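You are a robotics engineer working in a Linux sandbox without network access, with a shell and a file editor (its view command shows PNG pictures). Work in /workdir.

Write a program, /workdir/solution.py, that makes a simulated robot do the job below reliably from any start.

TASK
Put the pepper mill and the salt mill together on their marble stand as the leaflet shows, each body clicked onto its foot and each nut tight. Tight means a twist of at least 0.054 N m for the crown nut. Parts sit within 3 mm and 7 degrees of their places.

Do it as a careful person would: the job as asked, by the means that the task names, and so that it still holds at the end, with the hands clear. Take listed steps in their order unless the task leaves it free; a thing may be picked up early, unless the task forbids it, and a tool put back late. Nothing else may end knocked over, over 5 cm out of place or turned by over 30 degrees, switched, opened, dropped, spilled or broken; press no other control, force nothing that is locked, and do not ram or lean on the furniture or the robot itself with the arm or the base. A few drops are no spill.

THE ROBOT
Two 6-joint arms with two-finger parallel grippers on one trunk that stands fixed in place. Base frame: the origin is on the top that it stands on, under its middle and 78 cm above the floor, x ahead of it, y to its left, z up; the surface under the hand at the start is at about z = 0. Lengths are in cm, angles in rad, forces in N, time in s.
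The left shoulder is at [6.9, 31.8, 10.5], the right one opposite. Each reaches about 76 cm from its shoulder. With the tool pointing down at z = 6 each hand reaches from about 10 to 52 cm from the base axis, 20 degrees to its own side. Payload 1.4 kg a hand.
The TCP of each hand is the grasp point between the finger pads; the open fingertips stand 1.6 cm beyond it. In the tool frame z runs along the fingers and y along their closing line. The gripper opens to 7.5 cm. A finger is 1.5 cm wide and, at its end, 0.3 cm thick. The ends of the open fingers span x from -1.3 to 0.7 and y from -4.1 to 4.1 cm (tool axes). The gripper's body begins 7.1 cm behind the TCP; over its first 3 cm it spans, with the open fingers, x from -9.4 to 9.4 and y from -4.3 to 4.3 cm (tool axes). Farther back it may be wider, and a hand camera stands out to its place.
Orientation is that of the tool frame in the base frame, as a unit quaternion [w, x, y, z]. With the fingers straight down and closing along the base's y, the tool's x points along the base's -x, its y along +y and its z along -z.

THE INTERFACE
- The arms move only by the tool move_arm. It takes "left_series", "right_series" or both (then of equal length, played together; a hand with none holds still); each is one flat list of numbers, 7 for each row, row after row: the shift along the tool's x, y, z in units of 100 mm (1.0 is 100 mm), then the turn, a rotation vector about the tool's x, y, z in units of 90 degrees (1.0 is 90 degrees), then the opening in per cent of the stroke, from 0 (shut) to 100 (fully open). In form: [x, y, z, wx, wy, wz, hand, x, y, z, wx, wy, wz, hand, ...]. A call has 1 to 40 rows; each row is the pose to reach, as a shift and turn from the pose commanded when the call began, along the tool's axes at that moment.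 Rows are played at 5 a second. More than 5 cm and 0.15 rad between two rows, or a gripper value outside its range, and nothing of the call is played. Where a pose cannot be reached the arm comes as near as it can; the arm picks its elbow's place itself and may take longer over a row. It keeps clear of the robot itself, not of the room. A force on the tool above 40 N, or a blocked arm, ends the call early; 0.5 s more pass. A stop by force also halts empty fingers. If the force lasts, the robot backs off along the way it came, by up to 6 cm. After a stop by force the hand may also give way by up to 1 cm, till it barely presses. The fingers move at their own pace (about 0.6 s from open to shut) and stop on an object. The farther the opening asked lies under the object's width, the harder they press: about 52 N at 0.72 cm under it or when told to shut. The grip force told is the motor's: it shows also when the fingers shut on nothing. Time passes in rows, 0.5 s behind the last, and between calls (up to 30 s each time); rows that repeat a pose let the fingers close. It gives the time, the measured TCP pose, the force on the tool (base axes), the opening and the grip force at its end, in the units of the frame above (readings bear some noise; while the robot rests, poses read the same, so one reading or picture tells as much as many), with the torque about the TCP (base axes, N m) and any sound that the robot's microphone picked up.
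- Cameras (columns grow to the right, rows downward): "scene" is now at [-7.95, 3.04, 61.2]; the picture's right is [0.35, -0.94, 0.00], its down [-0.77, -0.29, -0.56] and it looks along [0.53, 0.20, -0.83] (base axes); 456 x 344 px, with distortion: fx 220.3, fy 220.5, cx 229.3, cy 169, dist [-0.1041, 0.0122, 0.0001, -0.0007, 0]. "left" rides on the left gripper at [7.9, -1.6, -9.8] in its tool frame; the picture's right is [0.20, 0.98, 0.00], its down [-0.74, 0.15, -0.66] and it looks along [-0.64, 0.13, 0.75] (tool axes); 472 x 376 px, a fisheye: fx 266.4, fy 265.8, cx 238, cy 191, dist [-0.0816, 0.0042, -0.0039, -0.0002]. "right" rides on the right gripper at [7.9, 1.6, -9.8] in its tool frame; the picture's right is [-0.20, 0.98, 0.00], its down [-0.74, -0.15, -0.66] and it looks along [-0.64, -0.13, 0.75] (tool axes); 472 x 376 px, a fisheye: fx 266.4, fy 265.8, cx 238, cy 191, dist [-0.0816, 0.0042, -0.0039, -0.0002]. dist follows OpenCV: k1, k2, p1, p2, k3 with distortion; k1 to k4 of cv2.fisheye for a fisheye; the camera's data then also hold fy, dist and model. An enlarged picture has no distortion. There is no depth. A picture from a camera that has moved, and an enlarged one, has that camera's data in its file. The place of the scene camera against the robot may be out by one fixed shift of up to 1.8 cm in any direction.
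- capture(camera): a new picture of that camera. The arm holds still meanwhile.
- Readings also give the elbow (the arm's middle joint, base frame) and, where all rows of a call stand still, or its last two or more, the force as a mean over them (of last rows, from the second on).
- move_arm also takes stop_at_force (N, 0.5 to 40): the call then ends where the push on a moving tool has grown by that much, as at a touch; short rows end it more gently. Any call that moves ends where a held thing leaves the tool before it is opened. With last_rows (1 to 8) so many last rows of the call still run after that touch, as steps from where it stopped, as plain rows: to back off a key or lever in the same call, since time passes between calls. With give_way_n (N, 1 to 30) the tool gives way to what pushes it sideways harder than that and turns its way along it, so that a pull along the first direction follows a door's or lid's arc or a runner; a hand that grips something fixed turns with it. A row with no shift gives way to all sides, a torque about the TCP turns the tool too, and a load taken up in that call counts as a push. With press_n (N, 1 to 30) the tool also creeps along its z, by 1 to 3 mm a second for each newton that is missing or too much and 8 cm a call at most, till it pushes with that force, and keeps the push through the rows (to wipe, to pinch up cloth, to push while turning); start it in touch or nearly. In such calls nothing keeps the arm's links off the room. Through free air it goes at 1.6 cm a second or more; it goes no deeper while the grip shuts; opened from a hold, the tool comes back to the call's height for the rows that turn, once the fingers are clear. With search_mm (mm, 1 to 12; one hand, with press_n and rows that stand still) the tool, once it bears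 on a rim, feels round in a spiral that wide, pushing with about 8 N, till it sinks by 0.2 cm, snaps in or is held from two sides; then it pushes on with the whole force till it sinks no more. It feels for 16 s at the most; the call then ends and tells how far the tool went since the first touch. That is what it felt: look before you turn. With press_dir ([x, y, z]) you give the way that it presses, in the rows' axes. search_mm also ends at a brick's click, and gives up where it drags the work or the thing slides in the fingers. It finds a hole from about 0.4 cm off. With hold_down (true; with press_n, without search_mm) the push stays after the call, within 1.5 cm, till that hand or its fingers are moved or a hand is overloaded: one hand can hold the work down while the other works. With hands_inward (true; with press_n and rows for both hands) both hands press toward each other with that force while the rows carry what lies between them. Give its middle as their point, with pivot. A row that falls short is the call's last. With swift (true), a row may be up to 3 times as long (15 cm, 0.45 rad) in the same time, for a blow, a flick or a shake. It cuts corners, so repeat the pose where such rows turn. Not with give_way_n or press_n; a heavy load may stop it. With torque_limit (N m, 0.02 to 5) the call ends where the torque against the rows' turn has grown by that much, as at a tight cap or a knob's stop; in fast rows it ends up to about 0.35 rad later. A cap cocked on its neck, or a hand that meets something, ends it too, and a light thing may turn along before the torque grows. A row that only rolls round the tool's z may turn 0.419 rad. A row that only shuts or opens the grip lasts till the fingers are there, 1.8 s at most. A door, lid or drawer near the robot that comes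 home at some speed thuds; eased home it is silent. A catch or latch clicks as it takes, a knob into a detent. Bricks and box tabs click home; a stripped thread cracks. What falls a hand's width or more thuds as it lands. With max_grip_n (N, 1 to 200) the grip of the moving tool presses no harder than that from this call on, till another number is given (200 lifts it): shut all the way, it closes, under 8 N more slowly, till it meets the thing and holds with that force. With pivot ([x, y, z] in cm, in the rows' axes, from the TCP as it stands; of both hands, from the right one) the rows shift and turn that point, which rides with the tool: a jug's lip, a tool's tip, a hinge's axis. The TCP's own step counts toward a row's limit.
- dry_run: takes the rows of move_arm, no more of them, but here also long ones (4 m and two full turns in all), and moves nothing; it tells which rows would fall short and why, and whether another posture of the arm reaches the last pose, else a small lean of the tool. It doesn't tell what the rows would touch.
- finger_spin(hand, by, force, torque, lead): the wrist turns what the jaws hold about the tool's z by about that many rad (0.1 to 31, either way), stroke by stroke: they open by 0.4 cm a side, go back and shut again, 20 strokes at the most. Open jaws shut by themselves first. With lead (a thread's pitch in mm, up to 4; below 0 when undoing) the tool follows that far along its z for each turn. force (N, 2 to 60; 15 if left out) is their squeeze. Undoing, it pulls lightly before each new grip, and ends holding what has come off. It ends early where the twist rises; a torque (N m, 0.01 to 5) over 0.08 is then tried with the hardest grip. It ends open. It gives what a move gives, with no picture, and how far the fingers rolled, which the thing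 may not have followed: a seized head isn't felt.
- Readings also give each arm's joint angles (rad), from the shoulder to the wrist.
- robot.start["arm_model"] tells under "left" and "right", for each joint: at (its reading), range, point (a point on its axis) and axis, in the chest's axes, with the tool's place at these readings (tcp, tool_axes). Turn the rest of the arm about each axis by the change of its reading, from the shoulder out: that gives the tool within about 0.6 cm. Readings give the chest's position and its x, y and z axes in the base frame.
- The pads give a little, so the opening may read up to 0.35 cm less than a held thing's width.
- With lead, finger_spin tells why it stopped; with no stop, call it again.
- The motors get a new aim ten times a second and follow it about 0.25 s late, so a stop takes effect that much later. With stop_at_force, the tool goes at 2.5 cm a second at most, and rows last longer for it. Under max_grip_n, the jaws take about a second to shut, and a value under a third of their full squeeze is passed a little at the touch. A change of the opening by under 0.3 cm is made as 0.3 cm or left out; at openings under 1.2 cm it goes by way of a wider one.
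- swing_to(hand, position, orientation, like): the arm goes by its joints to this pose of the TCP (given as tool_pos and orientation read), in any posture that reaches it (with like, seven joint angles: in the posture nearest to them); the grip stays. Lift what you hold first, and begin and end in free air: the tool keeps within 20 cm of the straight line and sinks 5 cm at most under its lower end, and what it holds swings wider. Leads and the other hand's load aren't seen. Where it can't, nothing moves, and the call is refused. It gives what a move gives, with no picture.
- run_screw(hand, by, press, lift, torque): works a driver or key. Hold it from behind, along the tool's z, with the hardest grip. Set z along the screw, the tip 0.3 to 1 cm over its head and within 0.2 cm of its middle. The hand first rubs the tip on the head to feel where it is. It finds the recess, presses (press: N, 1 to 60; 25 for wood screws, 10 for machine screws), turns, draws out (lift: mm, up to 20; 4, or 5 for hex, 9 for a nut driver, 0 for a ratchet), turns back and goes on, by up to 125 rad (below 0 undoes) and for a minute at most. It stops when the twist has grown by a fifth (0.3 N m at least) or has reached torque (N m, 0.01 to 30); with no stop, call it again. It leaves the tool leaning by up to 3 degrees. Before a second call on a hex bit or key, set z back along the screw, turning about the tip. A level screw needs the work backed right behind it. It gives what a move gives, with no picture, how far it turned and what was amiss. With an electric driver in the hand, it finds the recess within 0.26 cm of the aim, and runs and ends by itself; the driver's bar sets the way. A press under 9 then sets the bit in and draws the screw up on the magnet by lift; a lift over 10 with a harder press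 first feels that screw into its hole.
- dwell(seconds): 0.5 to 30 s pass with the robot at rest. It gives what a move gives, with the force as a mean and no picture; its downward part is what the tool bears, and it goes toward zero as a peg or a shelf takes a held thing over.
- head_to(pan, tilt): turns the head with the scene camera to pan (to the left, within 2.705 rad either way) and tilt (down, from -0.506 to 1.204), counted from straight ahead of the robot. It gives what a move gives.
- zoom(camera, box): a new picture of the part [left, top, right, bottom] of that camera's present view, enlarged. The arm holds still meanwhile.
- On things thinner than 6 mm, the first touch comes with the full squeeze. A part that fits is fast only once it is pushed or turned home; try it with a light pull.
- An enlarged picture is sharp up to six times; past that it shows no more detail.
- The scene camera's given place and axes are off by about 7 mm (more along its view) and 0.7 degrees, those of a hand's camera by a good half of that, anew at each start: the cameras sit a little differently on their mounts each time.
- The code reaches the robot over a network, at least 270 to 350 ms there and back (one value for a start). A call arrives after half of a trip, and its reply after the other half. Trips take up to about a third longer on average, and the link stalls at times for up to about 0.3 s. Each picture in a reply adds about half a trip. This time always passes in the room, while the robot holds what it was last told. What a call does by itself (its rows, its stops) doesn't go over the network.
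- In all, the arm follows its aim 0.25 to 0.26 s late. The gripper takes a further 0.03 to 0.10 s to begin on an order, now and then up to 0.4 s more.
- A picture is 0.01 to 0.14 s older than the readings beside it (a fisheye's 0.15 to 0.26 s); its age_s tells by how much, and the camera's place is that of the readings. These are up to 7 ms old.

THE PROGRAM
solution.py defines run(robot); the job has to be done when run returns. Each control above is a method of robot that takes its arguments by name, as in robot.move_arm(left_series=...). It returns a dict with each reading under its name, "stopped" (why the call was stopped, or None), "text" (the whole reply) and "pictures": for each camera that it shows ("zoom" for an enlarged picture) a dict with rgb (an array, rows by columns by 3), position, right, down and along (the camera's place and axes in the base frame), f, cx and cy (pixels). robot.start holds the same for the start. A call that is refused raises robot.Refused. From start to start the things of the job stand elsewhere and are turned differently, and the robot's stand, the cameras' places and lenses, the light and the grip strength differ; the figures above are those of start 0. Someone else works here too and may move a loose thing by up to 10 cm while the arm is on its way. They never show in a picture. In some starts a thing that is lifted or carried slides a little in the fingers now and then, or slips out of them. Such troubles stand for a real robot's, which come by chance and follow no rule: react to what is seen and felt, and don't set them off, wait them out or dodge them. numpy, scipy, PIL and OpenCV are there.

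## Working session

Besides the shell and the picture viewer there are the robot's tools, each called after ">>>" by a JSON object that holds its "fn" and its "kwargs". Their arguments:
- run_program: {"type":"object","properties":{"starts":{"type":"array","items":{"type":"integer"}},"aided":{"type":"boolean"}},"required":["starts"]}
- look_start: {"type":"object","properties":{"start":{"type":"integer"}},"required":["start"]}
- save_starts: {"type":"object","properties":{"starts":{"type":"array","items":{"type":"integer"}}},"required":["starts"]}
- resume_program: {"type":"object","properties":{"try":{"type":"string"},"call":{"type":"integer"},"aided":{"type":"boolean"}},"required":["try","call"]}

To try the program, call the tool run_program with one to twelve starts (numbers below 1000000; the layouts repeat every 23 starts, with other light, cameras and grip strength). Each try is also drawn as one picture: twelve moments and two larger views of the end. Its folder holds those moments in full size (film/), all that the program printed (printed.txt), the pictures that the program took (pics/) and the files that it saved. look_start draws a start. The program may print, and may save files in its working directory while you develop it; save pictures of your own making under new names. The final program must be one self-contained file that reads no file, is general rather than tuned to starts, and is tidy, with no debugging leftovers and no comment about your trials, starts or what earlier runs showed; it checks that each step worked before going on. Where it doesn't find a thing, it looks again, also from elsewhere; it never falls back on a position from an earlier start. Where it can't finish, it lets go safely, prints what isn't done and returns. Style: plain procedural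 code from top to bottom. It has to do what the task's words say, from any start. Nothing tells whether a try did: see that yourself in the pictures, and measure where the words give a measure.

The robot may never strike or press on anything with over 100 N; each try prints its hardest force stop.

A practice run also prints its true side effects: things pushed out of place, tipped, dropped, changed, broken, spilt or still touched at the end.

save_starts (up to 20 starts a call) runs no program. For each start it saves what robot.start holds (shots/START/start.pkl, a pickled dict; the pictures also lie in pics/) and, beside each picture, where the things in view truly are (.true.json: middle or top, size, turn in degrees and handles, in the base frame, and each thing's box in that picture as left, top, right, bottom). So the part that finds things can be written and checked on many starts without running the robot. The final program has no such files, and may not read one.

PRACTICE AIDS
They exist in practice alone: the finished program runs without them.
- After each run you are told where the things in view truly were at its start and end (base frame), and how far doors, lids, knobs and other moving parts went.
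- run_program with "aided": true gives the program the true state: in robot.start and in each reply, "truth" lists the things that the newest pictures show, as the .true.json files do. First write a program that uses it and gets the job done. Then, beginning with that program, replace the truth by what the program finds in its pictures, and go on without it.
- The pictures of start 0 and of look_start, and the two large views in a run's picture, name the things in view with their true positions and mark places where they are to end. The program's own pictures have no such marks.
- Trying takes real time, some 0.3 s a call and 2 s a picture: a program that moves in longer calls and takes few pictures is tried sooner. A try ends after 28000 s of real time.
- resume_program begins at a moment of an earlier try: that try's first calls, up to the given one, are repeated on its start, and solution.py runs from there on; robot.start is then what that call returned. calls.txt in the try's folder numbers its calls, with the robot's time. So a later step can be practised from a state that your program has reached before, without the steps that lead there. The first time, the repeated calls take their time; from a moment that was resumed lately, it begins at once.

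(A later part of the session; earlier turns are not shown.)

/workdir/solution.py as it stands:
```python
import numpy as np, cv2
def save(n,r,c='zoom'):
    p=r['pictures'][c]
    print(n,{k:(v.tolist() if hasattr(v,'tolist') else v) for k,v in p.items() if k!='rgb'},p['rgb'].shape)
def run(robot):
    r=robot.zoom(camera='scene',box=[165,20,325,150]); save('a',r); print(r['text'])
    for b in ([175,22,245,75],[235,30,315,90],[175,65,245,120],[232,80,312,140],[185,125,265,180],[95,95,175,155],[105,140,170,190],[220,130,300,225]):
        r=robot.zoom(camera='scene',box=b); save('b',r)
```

View /workdir/dev/a.png

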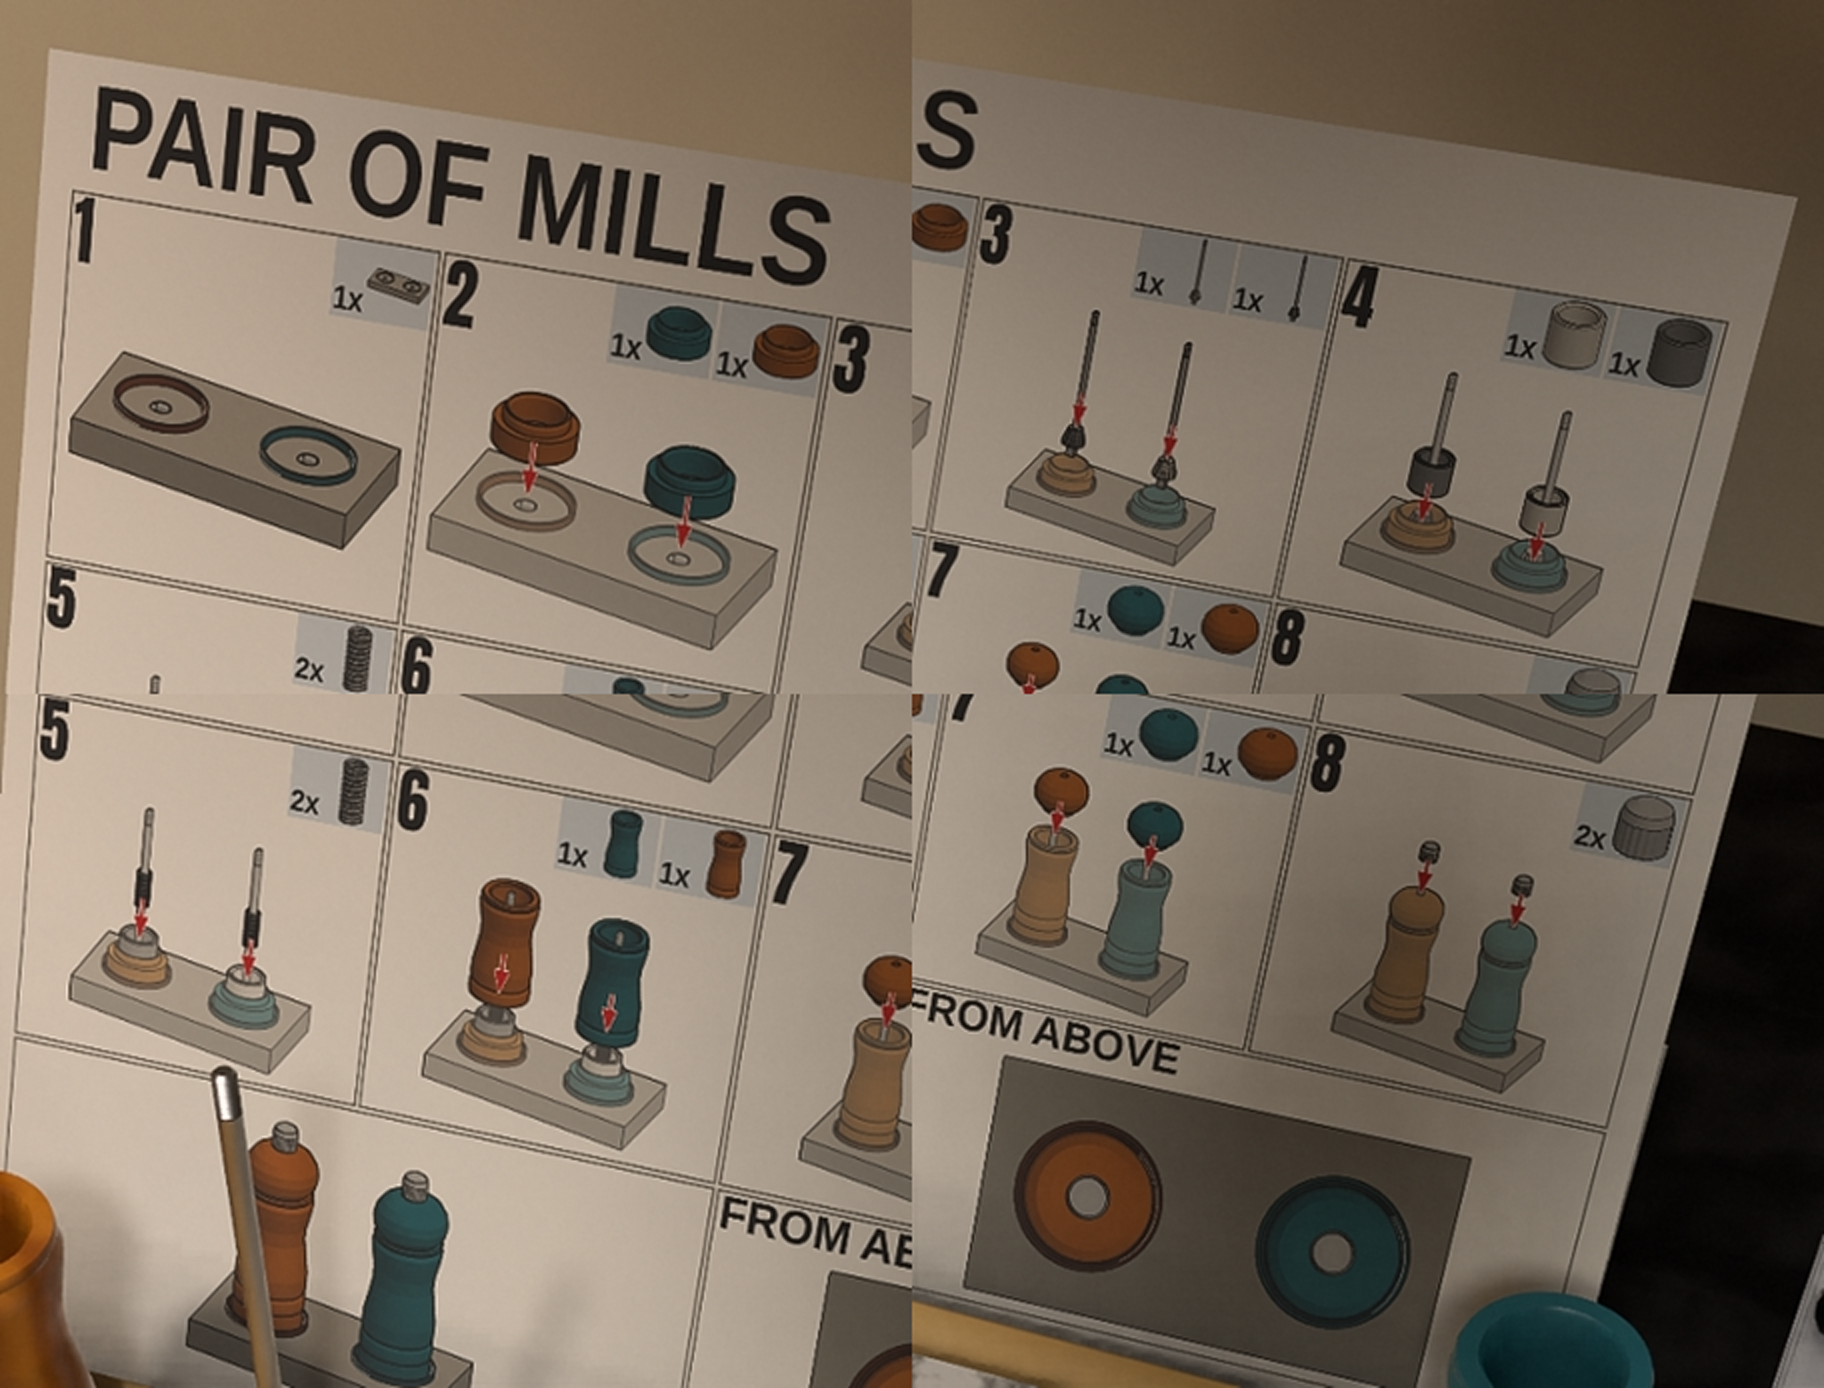

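View /workdir/dev/b.png

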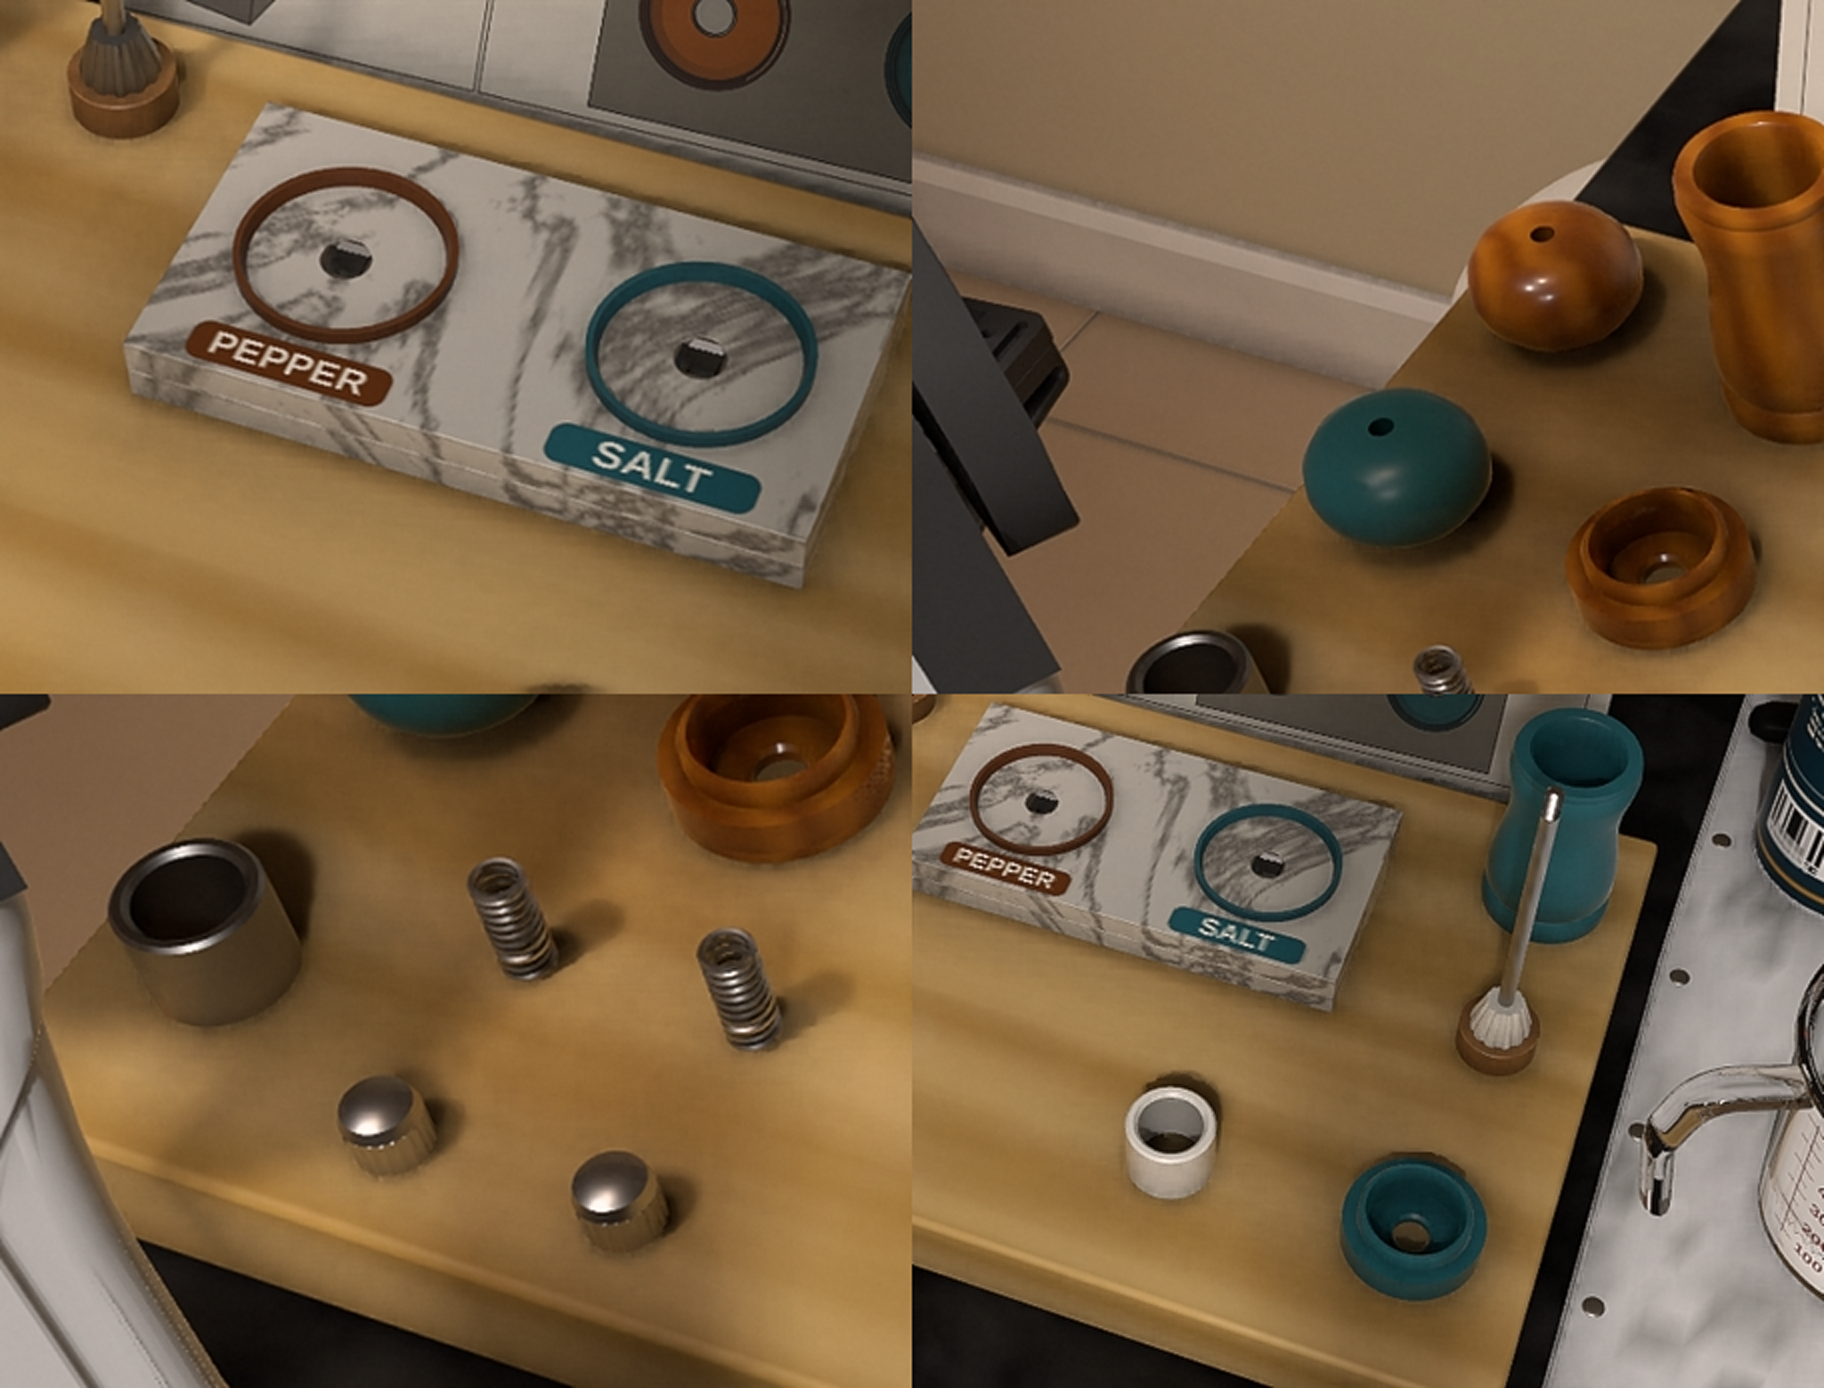

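View /workdir/runs/004_start8/film.png

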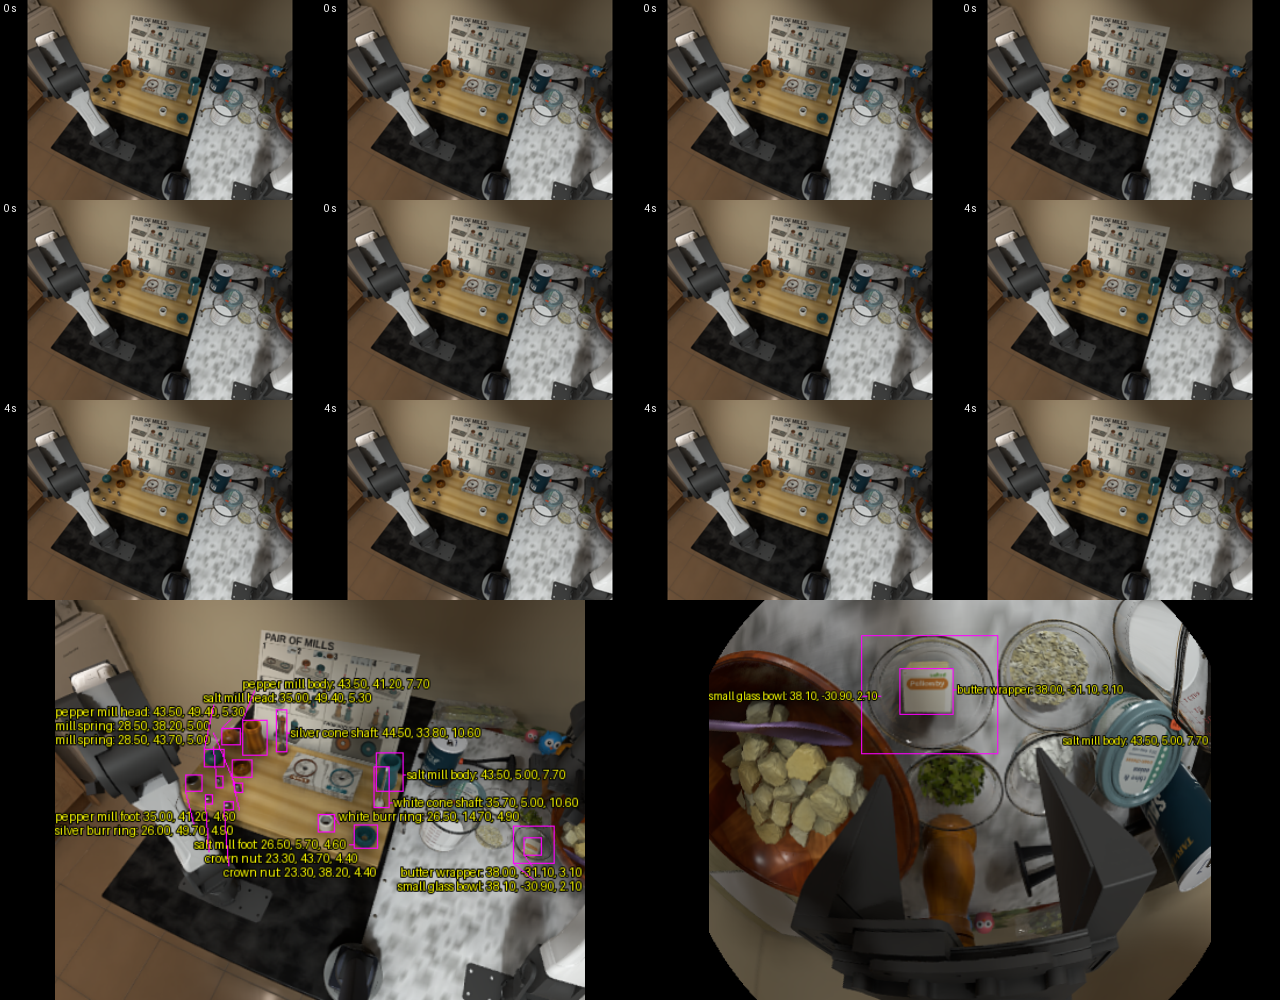

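```bash
cd /workdir
cat > dev/kin.py <<'E'
import numpy as np, pickle
from scipy.spatial.transform import Rotation as Ro
from scipy.optimize import least_squares
S=pickle.load(open('/workdir/shots/0/start.pkl','rb'))
def fk(q,side='left',allp=False):
    m=S['arm_model'][side]
    R=np.eye(3);t=np.zeros(3);pts=[]
    for i in range(7):
        a=np.array(m['axis'][i]);p=np.array(m['point'][i])
        pts.append(R@p+t+[0,0,10.5])
        if not a.any(): continue
        Q=Ro.from_rotvec(a/np.linalg.norm(a)*(q[i]-m['at'][i])).as_matrix()
        t=R@(p-Q@p)+t;R=R@Q
    P=R@np.array(m['tcp'])+t+[0,0,10.5];T=R@np.array(m['tool_axes']).T
    return (P,T,pts) if allp else (P,T)
def tool(az,tilt):
    # az: direction from camera side to finger tips (deg), tilt>0: camera low
    R0=np.array([[-1,0,0],[0,1,0],[0,0,-1.]])
    return Ro.from_euler('z',az,degrees=True).as_matrix()@Ro.from_euler('y',-tilt,degrees=True).as_matrix()@R0
def ik(P,T,side='left',q0=None):
    m=S['arm_model'][side];rg=np.array(m['range']);idx=[0,1,3,4,5,6]
    if q0 is None:
        az=np.arctan2(P[1]-m['point'][0][1],P[0]-6)*(-1 if side=='left' else 1)
        q0=np.array([az,0.2,0,1.5,1.0,1.57,0])
    def f(x):
        q=np.zeros(7);q[idx]=x;p,t=fk(q,side)
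        return np.r_[p-P,20*Ro.from_matrix(t@T.T).as_rotvec()]
    r=least_squares(f,np.clip(q0[idx],rg[idx,0]+1e-3,rg[idx,1]-1e-3),bounds=(rg[idx,0],rg[idx,1]))
    q=np.zeros(7);q[idx]=r.x
    return q,np.linalg.norm(r.fun)
if __name__=='__main__':
    np.set_printoptions(precision=2,suppress=True)
    print(fk(np.array([0,0,0,np.pi/2,np.pi/2,np.pi/2,0]),allp=True))
    for r in (17,22,28,33,38,45,50):
        print('r',r,end=': ')
        for z in (5,10,15,20,24,28,32):
            ok=[t for t in range(-20,91,5) if ik(np.array([6+r,30,z]),tool(0,t))[1]<0.02]
            print(z,(min(ok),max(ok)) if ok else None,end='  ')
        print()
E
python3 dev/kin.py
```

```text
(array([28.1 , 30.  , 18.88]), array([[-1., -0.,  0.],
       [-0.,  1.,  0.],
       [-0.,  0., -1.]]), [array([ 6.  , 30.  ,  6.41]), array([ 8. , 30. , 10.5]), array([ 8. , 30. , 10.5]), array([ 7.99, 30.  , 36.91]), array([32.5, 30. , 42.9]), array([36.45, 30.  , 35.51]), array([32.5 , 30.  , 31.97])])
r 17: 5 (-20, 55)  10 (-20, 60)  15 (-5, 70)  20 (10, 75)  24 (25, 85)  28 (35, 90)  32 (40, 90)  
r 22: 5 (-20, 65)  10 (-20, 75)  15 (-5, 80)  20 (10, 90)  24 (20, 90)  28 (30, 90)  32 (35, 90)  
r 28: 5 (-20, 65)  10 (-15, 80)  15 (-5, 90)  20 (10, 90)  24 (20, 90)  28 (25, 90)  32 (35, 90)  
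r 33: 5 (-15, 80)  10 (-10, 85)  15 (0, 90)  20 (10, 90)  24 (20, 90)  28 (30, 90)  32 (35, 90)  
r 38: 5 (-10, 85)  10 (0, 90)  15 (5, 90)  20 (15, 90)  24 (25, 90)  28 (30, 90)  32 (40, 90)  
r 45: 5 (0, 85)  10 (10, 90)  15 (15, 90)  20 (25, 90)  24 (30, 90)  28 (35, 90)  32 (45, 90)  
r 50: 5 (15, 90)  10 (20, 90)  15 (25, 90)  20 (30, 90)  24 (40, 90)  28 (45, 90)  32 (55, 90)  
```

```bash
cd /workdir; cat > dev/base.py <<'E'
import time, pickle
import numpy as np, cv2
from scipy.spatial.transform import Rotation as Ro
np.set_printoptions(precision=2,suppress=True,linewidth=200)
LOG=[]
def tool(az,tilt):
    R0=np.array([[-1,0,0],[0,1,0],[0,0,-1.]])
    return Ro.from_euler('z',az,degrees=True).as_matrix()@Ro.from_euler('y',-tilt,degrees=True).as_matrix()@R0
def pose(r,h='left'):
    w,x,y,z=r[h+'_orientation'];return np.array(r[h+'_tool_pos']),Ro.from_quat([x,y,z,w]).as_matrix()
def quat(R):
    x,y,z,w=Ro.from_matrix(R).as_quat();return [w,x,y,z]
def rows_to(P0,R0,P1,R1,op,step=3.0,extra=0):
    d=R0.T@(P1-P0);w=Ro.from_matrix(R0.T@R1).as_rotvec()
    n=max(1,int(np.ceil(max(np.linalg.norm(d)/step,np.linalg.norm(w)/0.12))))
    s=[]
    for k in list(range(1,n+1))+[n]*extra: s+=list(d*k/n/10)+list(w*k/n/(np.pi/2))+[op]
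    return [float(v) for v in s]
def keep(tag,r):
    LOG.append((tag,{k:v for k,v in r.items()}))
    pickle.dump(LOG,open('log.pkl','wb'))
E
cat dev/base.py > solution.py; cat >> solution.py <<'E'
def run(robot):
    t0=time.time()
    P,R=np.array([16,54.,22]),tool(60,20)
    r=robot.swing_to(hand='left',position=list(P),orientation=quat(R)); print(r['text'],list(r['pictures']),time.time()-t0)
    for (P1,az,t) in (([24,35,22],10,30),([30,25,20],-10,30),([30,25,14],-10,30),([30,25,14],-10,10),([30,25,14],-60,20),([30,25,14],50,20),([30,25,26],-10,30)):
        P1=np.array(P1,float);R1=tool(az,t)
        r=robot.move_arm(left_series=rows_to(P,R,P1,R1,100)); P,R=P1,R1
        Pm,Rm=pose(r); print('cmd',P,'err',Pm-P,np.degrees(Ro.from_matrix(Rm@R.T).as_rotvec()),list(r['pictures']),r['left_wrist_force'],r['time_s'],round(time.time()-t0,1)); keep('m',r)
        r=robot.capture(camera='left'); keep('left',r);print(time.time()-t0)
        r=robot.zoom(camera='scene',box=[150,40,330,200]); keep('scene',r);print(time.time()-t0)
    print(r['text'])
    for k in range(12):
        P1=P+[0.1*(1 if k<6 else -1),0,0]
        r=robot.move_arm(left_series=rows_to(P,R,P1,R,100)); P=P1
        Pm,Rm=pose(r); print('cmd',P,'meas',Pm,np.degrees(Ro.from_matrix(Rm@R.T).as_rotvec()),r['left_wrist_force'],r['time_s'],round(time.time()-t0,1))
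    print(r['text'],r.keys())
E
```

```text
(no output)
```

>>> {"fn": "run_program", "kwargs": {"starts": [8], "aided": true}}

```text
start 8: the program ran to its end; ended at 37 s after 34 calls; force stops 0; side effects: none; picture: runs/005_start8/film.png
truly, at the start (base frame, cm): pepper mill foot middle [35.0, 41.2, 4.6], turned -90.0 degrees; silver cone shaft middle [44.5, 33.8, 10.6], turned -90.0 degrees; silver burr ring middle [26.0, 49.7, 4.9], turned -90.0 degrees; mill spring middle [28.5, 43.7, 5.0], turned -90.0 degrees; pepper mill head middle [43.5, 49.4, 5.3], turned -90.0 degrees; salt mill foot middle [26.5, 5.7, 4.6], turned -90.0 degrees; white cone shaft middle [35.7, 5.0, 10.6], turned -90.0 degrees; white burr ring middle [26.5, 14.7, 4.9], turned -90.0 degrees; mill spring middle [28.5, 38.2, 5.0], turned -90.0 degrees; salt mill head middle [35.0, 49.4, 5.3], turned -90.0 degrees; pepper mill body middle [43.5, 41.2, 7.7], turned -90.0 degrees; crown nut middle [23.3, 43.7, 4.4], turned -90.0 degrees; salt mill body middle [43.5, 5.0, 7.7], turned -90.0 degrees; crown nut middle [23.3, 38.2, 4.4], turned -90.0 degrees; butter wrapper middle [38.0, -31.1, 3.1], its own corners [[36.8, -29.0, 3.0], [35.9, -32.3, 3.1], [39.1, -33.2, 3.1], [40.0, -29.9, 3.0]], 100% lying open; small glass bowl middle [38.1, -30.9, 2.1], turned -90.0 degrees
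truly, at the end (base frame, cm): pepper mill foot middle [35.0, 41.2, 4.6], turned -90.0 degrees; silver cone shaft middle [44.5, 33.8, 10.6], turned -90.0 degrees; silver burr ring middle [26.0, 49.7, 4.9], turned -90.0 degrees; mill spring middle [28.5, 43.7, 5.0], turned -90.0 degrees; pepper mill head middle [43.5, 49.4, 5.3], turned -90.0 degrees; salt mill foot middle [26.5, 5.7, 4.6], turned -90.0 degrees; white cone shaft middle [35.7, 5.0, 10.6], turned -90.0 degrees; white burr ring middle [26.5, 14.7, 4.9], turned -90.0 degrees; mill spring middle [28.5, 38.2, 5.0], turned -90.0 degrees; salt mill head middle [35.0, 49.4, 5.3], turned -90.0 degrees; pepper mill body middle [43.5, 41.2, 7.7], turned -90.0 degrees; crown nut middle [23.3, 43.7, 4.4], turned -90.0 degrees; salt mill body middle [43.5, 5.0, 7.7], turned -90.0 degrees; crown nut middle [23.3, 38.2, 4.4], turned -90.0 degrees; butter wrapper middle [38.0, -31.1, 3.1], its own corners [[36.8, -29.0, 3.0], [35.9, -32.3, 3.1], [39.1, -33.2, 3.1], [40.0, -29.9, 3.0]], 100% lying open; small glass bowl middle [38.1, -30.9, 2.1], turned -90.0 degrees
1413269
50.55433368682861
2.09 times; it has an f, cx and cy of its own
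cmd [30.1 25.  26. ] meas [30.3  24.86 25.42] [-0.06  0.37  0.6 ] [-1.7, -0.2, -2.2] 25.2 52.4
cmd [30.2 25.  26. ] meas [30.3  24.86 25.44] [-0.06  0.37  0.6 ] [0.0, 0.0, -2.2] 26.2 54.5
cmd [30.3 25.  26. ] meas [30.36 24.85 25.56] [-0.08  0.12  0.59] [-1.2, -1.0, -3.0] 27.3 55.8
cmd [30.4 25.  26. ] meas [30.37 24.88 25.56] [-0.08  0.12  0.59] [-2.0, -1.0, -3.6] 28.3 57.3
cmd [30.5 25.  26. ] meas [30.42 24.97 25.64] [-0.1  -0.13  0.59] [-1.7, -1.6, -3.2] 29.4 58.8
cmd [30.6 25.  26. ] meas [30.54 24.96 25.74] [-0.11 -0.24  0.59] [-3.0, -0.4, -3.7] 30.4 60.2
cmd [30.5 25.  26. ] meas [30.54 24.96 25.75] [-0.11 -0.24  0.59] [-1.6, 0.4, -3.1] 31.4 62.1
cmd [30.4 25.  26. ] meas [30.54 24.96 25.77] [-0.11 -0.24  0.59] [-0.7, 0.3, -2.8] 32.5 63.6
cmd [30.3 25.  26. ] meas [30.54 24.95 25.78] [-0.11 -0.24  0.59] [-0.2, -1.3, -1.4] 33.5 64.9
cmd [30.2 25.  26. ] meas [30.53 24.95 25.79] [-0.11 -0.24  0.59] [0.2, 0.0, -1.2] 34.6 66.3
cmd [30.1 25.  26. ] meas [30.53 24.92 25.8 ] [-0.19 -0.23  0.45] [-0.2, -0.4, -0.4] 35.6 67.5
cmd [30. 25. 26.] meas [30.51 24.93 25.8 ] [-0.07 -0.13  0.48] [1.2, -1.1, -0.8] 36.6 69.5
time_s: 36.6
left_tool_pos: [30.51, 24.93, 25.8]
left_orientation: [0.259, 0.08, 0.962, -0.022]
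left_wrist_force: [1.2, -1.1, -0.8]
left_wrist_torque: [0.02, -0.07, 0.01]
left_gripper_width: 7.51
left_grip_force: 0.0
left_joint angles: [0.211, -0.269, 0.0, 1.546, 1.337, 1.592, 0.04]
left_elbow: [1.09, 30.98, 36.01]
right_tool_pos: [39.79, -29.32, 12.23]
right_orientation: [-0.01, 0.004, 1.0, 0.008]
right_wrist_force: [1.0, 0.2, -0.4]
right_wrist_torque: [0.01, -0.01, 0.0]
right_gripper_width: 7.51
right_grip_force: 0.1
right_joint angles: [0.009, 0.45, 0.0, 1.286, 1.424, 1.553, 0.019]
right_elbow: [19.5, -29.89, 34.29]
left joints allow a turn about the tool's z of: [2.269, -2.094]
chest position: [0.0, 0.0, 10.51]
chest axes: [[1.0, 0.0, 0.0], [0.0, 1.0, 0.0], [0.0, 0.0, 1.0]]
head pan, tilt: [0.351, 0.909] dict_keys(['stopped', 'text', 'time_s', 'left_tool_pos', 'left_orientation', 'left_wrist_force', 'left_wrist_torque', 'left_gripper_width', 'left_grip_force', 'left_joint angles', 'left_elbow', 'right_tool_pos', 'right_orientation', 'right_wrist_force', 'right_wrist_torque', 'right_gripper_width', 'right_grip_force', 'right_joint angles', 'right_elbow', "left joints allow a turn about the tool's z of", 'chest position', 'chest axes', 'head pan, tilt', 'truth', 'pictures'])
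```

```bash
cd /workdir; ls runs/005_start8 runs/005_start8/pics | head -30; head -60 runs/005_start8/printed.txt; python3 -c "
import cv2,glob,numpy as np
f=sorted(glob.glob('runs/005_start8/pics/*zoom*.png'));g=sorted(glob.glob('runs/005_start8/pics/*left*.png'))[1:]
a=[cv2.resize(cv2.imread(x),(456,376)) for x in f];b=[cv2.resize(cv2.imread(x),(456,376)) for x in g]
print(len(a),len(b))
a.append(a[0]*0);b.append(b[0]*0)
cv2.imwrite('dev/a.png',np.vstack([np.hstack(a[:4]),np.hstack(b[:4]),np.hstack(a[4:8]),np.hstack(b[4:8])]))
"
```

```text
runs/005_start8:
calls.txt
film
film.png
log.pkl
pics
printed.txt
solution.py

runs/005_start8/pics:
000_left.json
000_left.png
000_right.json
000_right.png
000_scene.json
000_scene.png
003_left.json
003_left.png
004_zoom.json
004_zoom.png
007_left.json
007_left.png
008_zoom.json
008_zoom.png
010_left.json
010_left.png
011_zoom.json
011_zoom.png
013_left.json
013_left.png
time_s: 1.2
left_tool_pos: [15.77, 54.61, 22.02]
left_orientation: [0.15, -0.454, 0.872, 0.106]
left_wrist_force: [0.1, -1.5, -0.8]
left_wrist_torque: [0.03, 0.04, -0.01]
left_gripper_width: 7.51
left_grip_force: 0.1
left_joint angles: [-1.176, -0.136, 0.0, 1.569, 1.342, 1.541, -0.211]
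left_elbow: [5.38, 28.5, 36.7]
right_tool_pos: [39.79, -29.31, 12.22]
right_orientation: [-0.01, 0.004, 1.0, 0.008]
right_wrist_force: [0.6, -0.2, -0.6]
right_wrist_torque: [-0.02, -0.01, -0.03]
right_gripper_width: 7.51
right_grip_force: 0.1
right_joint angles: [0.01, 0.45, 0.0, 1.286, 1.424, 1.553, 0.019]
right_elbow: [19.5, -29.89, 34.29]
chest position: [0.0, 0.0, 10.51]
chest axes: [[1.0, 0.0, 0.0], [0.0, 1.0, 0.0], [0.0, 0.0, 1.0]]
head pan, tilt: [0.351, 0.909] [] 1.6574926376342773
cmd [24. 35. 22.] err [-0.24 -0.16  0.2 ] [-0.5   0.8  -1.33] [] [0.3, 0.4, 2.1] 3.7 5.2
7.419111728668213
8.964761972427368
cmd [30. 25. 20.] err [-0.67  0.05 -0.01] [-0.1   0.93 -0.86] [] [-0.5, 1.1, 0.3] 6.3 11.8
14.43472671508789
15.670147895812988
cmd [30. 25. 14.] err [-0.76  0.11 -0.27] [ 0.53  2.77 -0.38] [] [2.6, 1.0, 1.6] 8.5 17.9
19.630937576293945
21.02343440055847
cmd [30. 25. 14.] err [ 0.46 -0.1  -0.32] [-0.29 -1.73 -0.26] [] [-2.1, 0.1, -2.4] 11.0 23.2
25.021706104278564
26.727399826049805
cmd [30. 25. 14.] err [0.18 0.02 0.06] [0.7  0.55 2.28] [] [2.4, -2.4, 1.9] 14.4 30.5
32.391916275024414
33.88512706756592
cmd [30. 25. 14.] err [-0.13  0.02 -0.31] [-0.6   0.08 -2.18] [] [-2.0, 1.3, -2.3] 19.5 39.4
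41.924283504486084
42.96170926094055
cmd [30. 25. 26.] err [ 0.46 -0.12 -0.55] [-0.28  0.06  2.21] [] [0.3, -1.1, -1.7] 23.2 47.0
48.92888331413269
50.55433368682861
2.09 times; it has an f, cx and cy of its own
cmd [30.1 25.  26. ] meas [30.3  24.86 25.42] [-0.06  0.37  0.6 ] [-1.7, -0.2, -2.2] 25.2 52.4
cmd [30.2 25.  26. ] meas [30.3  24.86 25.44] [-0.06  0.37  0.6 ] [0.0, 0.0, -2.2] 26.2 54.5
cmd [30.3 25.  26. ] meas [30.36 24.85 25.56] [-0.08  0.12  0.59] [-1.2, -1.0, -3.0] 27.3 55.8
cmd [30.4 25.  26. ] meas [30.37 24.88 25.56] [-0.08  0.12  0.59] [-2.0, -1.0, -3.6] 28.3 57.3
cmd [30.5 25.  26. ] meas [30.42 24.97 25.64] [-0.1  -0.13  0.59] [-1.7, -1.6, -3.2] 29.4 58.8
cmd [30.6 25.  26. ] meas [30.54 24.96 25.74] [-0.11 -0.24  0.59] [-3.0, -0.4, -3.7] 30.4 60.2
cmd [30.5 25.  26. ] meas [30.54 24.96 25.75] [-0.11 -0.24  0.59] [-1.6, 0.4, -3.1] 31.4 62.1
cmd [30.4 25.  26. ] meas [30.54 24.96 25.77] [-0.11 -0.24  0.59] [-0.7, 0.3, -2.8] 32.5 63.6
cmd [30.3 25.  26. ] meas [30.54 24.95 25.78] [-0.11 -0.24  0.59] [-0.2, -1.3, -1.4] 33.5 64.9
cmd [30.2 25.  26. ] meas [30.53 24.95 25.79] [-0.11 -0.24  0.59] [0.2, 0.0, -1.2] 34.6 66.3
cmd [30.1 25.  26. ] meas [30.53 24.92 25.8 ] [-0.19 -0.23  0.45] [-0.2, -0.4, -0.4] 35.6 67.5
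cmd [30. 25. 26.] meas [30.51 24.93 25.8 ] [-0.07 -0.13  0.48] [1.2, -1.1, -0.8] 36.6 69.5
time_s: 36.6
left_tool_pos: [30.51, 24.93, 25.8]
left_orientation: [0.259, 0.08, 0.962, -0.022]
left_wrist_force: [1.2, -1.1, -0.8]
left_wrist_torque: [0.02, -0.07, 0.01]
left_gripper_width: 7.51
7 7
```

View /workdir/dev/a.png

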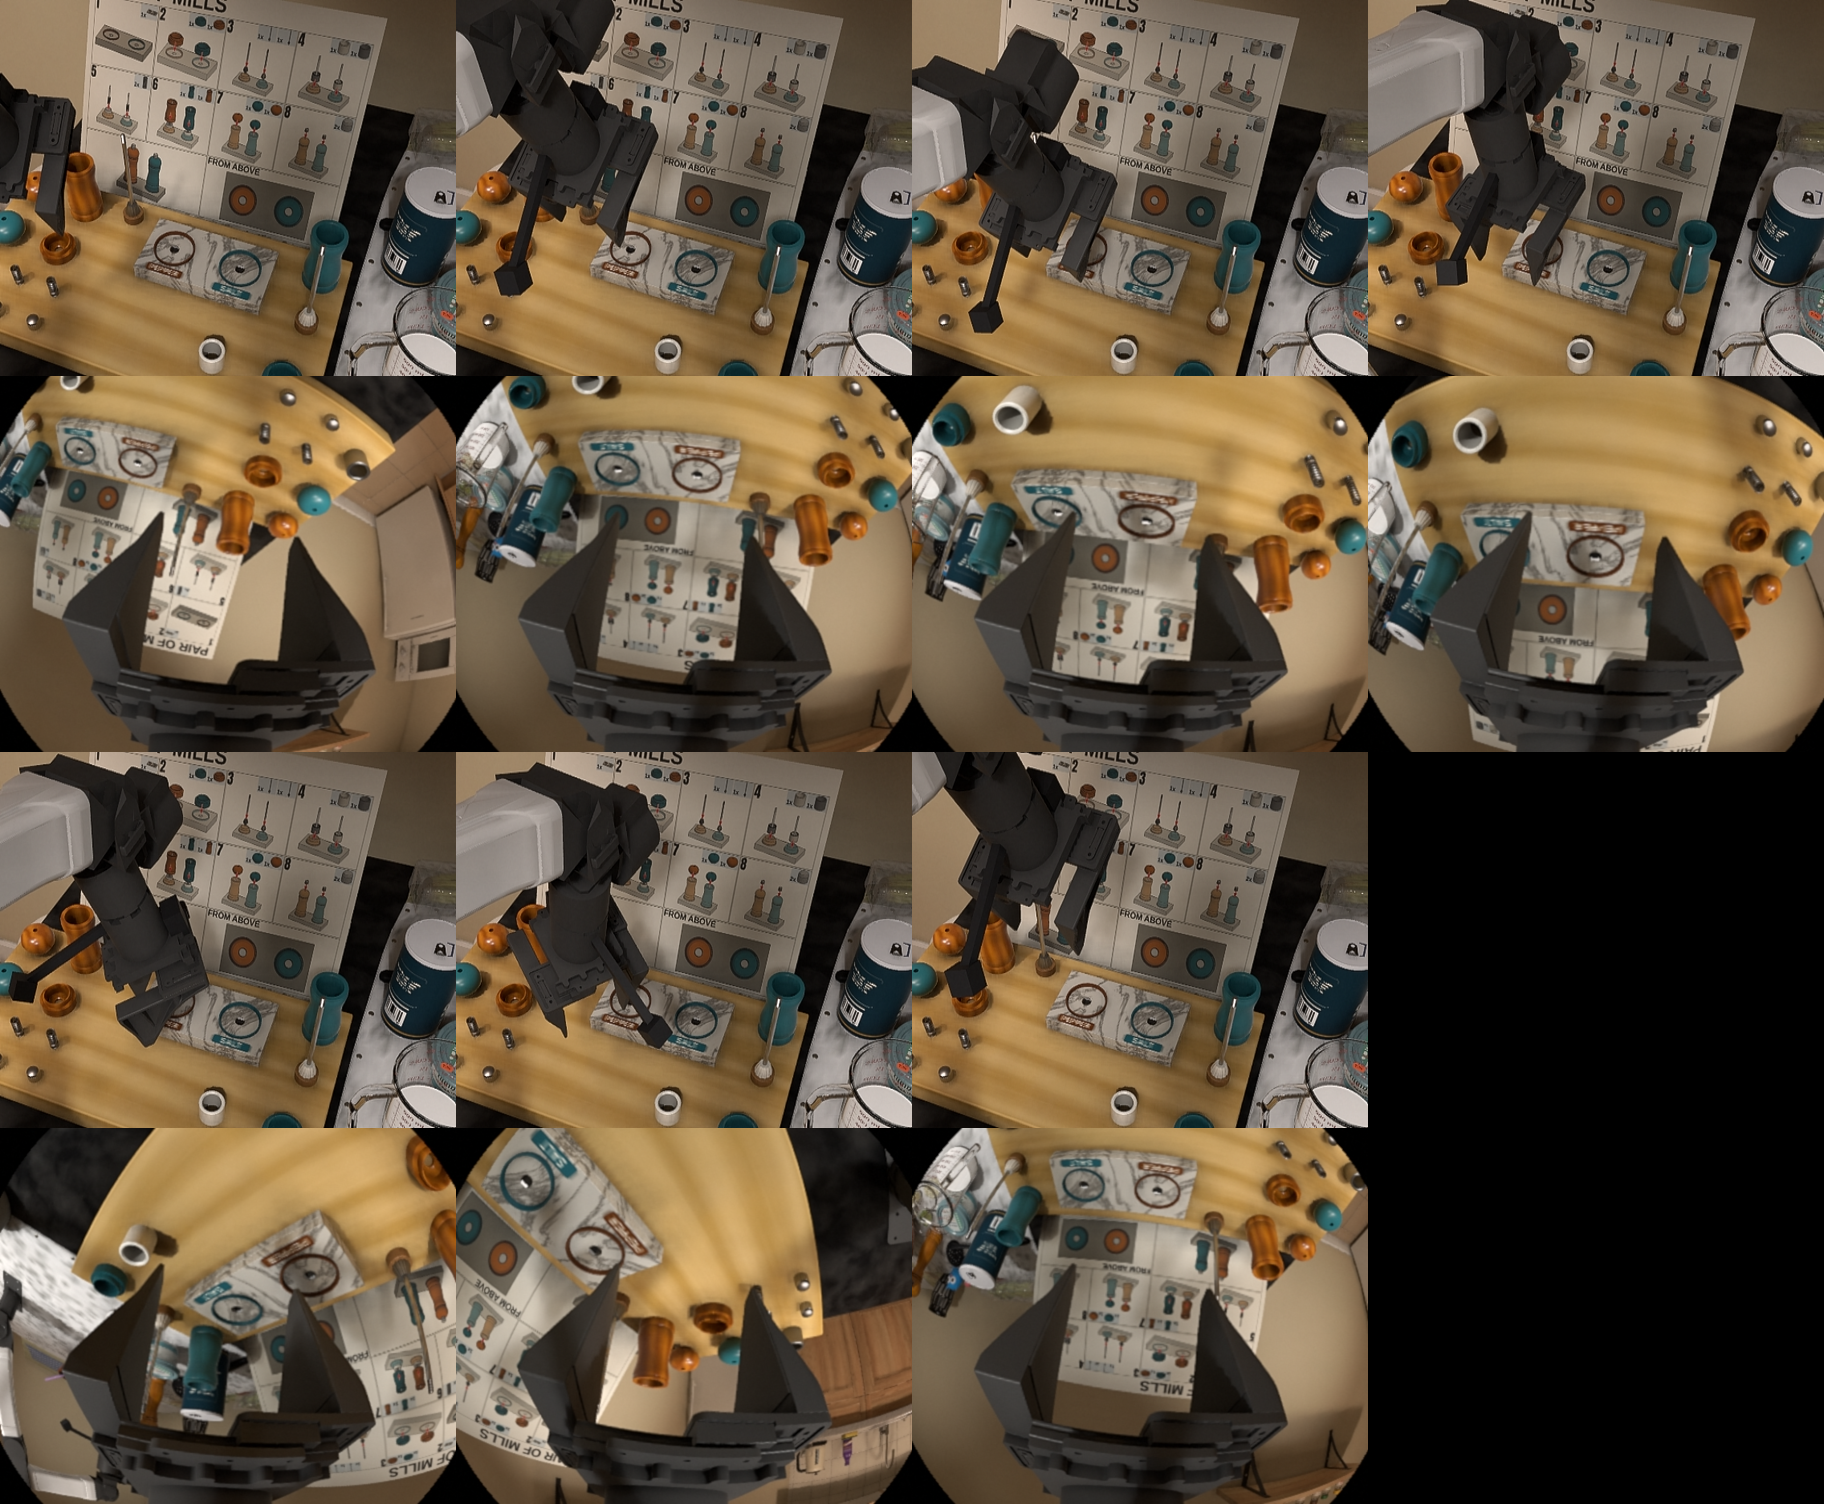

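```bash
cd /workdir
python3 - <<'E'
import sys;sys.path.insert(0,'dev')
from kin import *
for P,az,t in (([32,2,30],90,55),([32,2,30],70,55),([32,0,30],80,50),([30,-2,30],90,50)):
    print(ik(np.array(P),tool(az,t),'right'))
for P,az,t in (([30,25,30],0,45),([30,25,30],0,90),([30,25,30],-70,90),([34,23,14],0,0),([32,22,14],-40,10),([32,22,14],40,10),([32,22,22],-40,35),([32,22,22],40,35),([30,22,14],0,50)):
    print(ik(np.array(P),tool(az,t)))
E
cat dev/base.py > solution.py; cat >> solution.py <<'E'
def run(robot):
    st={}
    def go(P1,az,t,op=100,cap=True):
        P1=np.array(P1,float);R1=tool(az,t)
        r=robot.move_arm(left_series=rows_to(st['P'],st['R'],P1,R1,op,extra=1)); st['P'],st['R']=P1,R1
        r['cmd']=(P1,R1); keep('m',r)
        if cap: keep('left',robot.capture(camera='left'))
    def zs(b): keep('scene',robot.zoom(camera='scene',box=b))
    for b in ([190,125,266,182],[95,95,171,152],[105,140,181,197],[225,150,301,207],[235,110,311,167],[140,85,216,142],[160,20,320,150],[95,90,305,225]): zs(b)
    st['P'],st['R']=np.array([16,54.,22]),tool(60,20)
    keep('m',robot.swing_to(hand='left',position=list(st['P']),orientation=quat(st['R'])))
    go([24,35,24],10,30)
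    for p in (([30,22,22],0,30),([30,22,22],-40,35),([30,22,22],0,30),([30,22,22],40,35),([30,22,22],0,30),([30,22,14],0,45),([30,22,14],0,20),([33,22,14],0,0),([30,22,14],0,20),([31,22,14],-45,10),([31,22,14],45,10),([26,12,22],-20,25),([26,22,20],-20,25),([26,34,20],-20,25),([26,22,20],-20,25),([33,22,28],-10,35),([24,22,14],-10,20)):
        go(*p)
    go([30,25,30],0,50,100)
    for op in (100,40,0):
        go([30,25,30],0,50,op,False); robot.dwell(seconds=0.5)
        keep('left',robot.zoom(camera='left',box=[120,90,350,273]))
    robot.move_arm(right_series=[0,0,-0.4,0,0,0,100,0,0,-0.8,0,0,0,100])
    keep('r',robot.swing_to(hand='right',position=[30,-2,30],orientation=quat(tool(85,50))))
    keep('right',robot.capture(camera='right'))
    for az,t,op in ((0,90,100),(0,90,0),(-60,90,100)):
        go([30,25,30],az,t,op,False); robot.dwell(seconds=0.5)
        keep('right',robot.zoom(camera='right',box=[110,70,360,270]))
        zs([140,10,300,130])
E
```

```text
(array([ 0.67705474,  0.16330949,  0.        ,  1.14738093,  1.1009637 ,
        0.87824901, -0.6196858 ]), np.float64(1.654449390651147e-14))
(array([ 0.77091664,  0.0119263 ,  0.        ,  1.3573352 ,  0.86266647,
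        1.20581467, -0.27075023]), np.float64(1.1476444891499616e-11))
(array([ 0.69487   ,  0.10933303,  0.        ,  1.17028547,  1.12340156,
        1.05370601, -0.49732281]), np.float64(2.5482847850854264e-11))
(array([ 0.64580566,  0.08659708,  0.        ,  1.17075706,  1.26198826,
        0.91244027, -0.70610094]), np.float64(7.268475283746448e-14))
(array([ 0.31453102, -0.41954833,  0.        ,  1.56292307,  1.2381191 ,
        1.79127354,  0.22601713]), np.float64(1.65840877581252e-14))
(array([ 5.95383069e-01, -1.06644943e+00,  0.00000000e+00,  2.41961879e+00,
        2.17747476e-01,  2.16613275e+00, -1.41328253e-04]), np.float64(1.8135679846205016e-14))
(array([-0.43545158, -0.27400002,  0.        ,  1.82865237,  1.53589   ,
        0.03491   , -1.52097451]), np.float64(2.618039017282901))
(array([0.2126383 , 0.2289048 , 0.        , 1.51035369, 1.40250458,
       1.57071007, 0.21256295]), np.float64(1.920492206241458e-14))
(array([ 0.3180567 ,  0.00652511,  0.        ,  1.74356184,  1.2293826 ,
        1.50626994, -0.37490442]), np.float64(2.86063316050553e-13))
(array([0.2549861 , 0.00352468, 0.        , 1.74421896, 1.29222413,
       1.71273794, 0.94578826]), np.float64(2.5433409971152843e-14))
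(array([ 0.19254794, -0.29510218,  0.        ,  1.75436742,  1.13287984,
        1.28925356, -0.42580419]), np.float64(2.011269525137398e-12))
(array([ 0.5031065 , -0.11523666,  0.        ,  1.57880919,  1.43040134,
        2.13503561,  1.12896211]), np.float64(4.2524886156032044e-11))
(array([ 0.51605857, -0.66381491,  0.        ,  2.39923566,  0.60297175,
        1.95837436,  0.34958822]), np.float64(1.989928501262227e-12))
```

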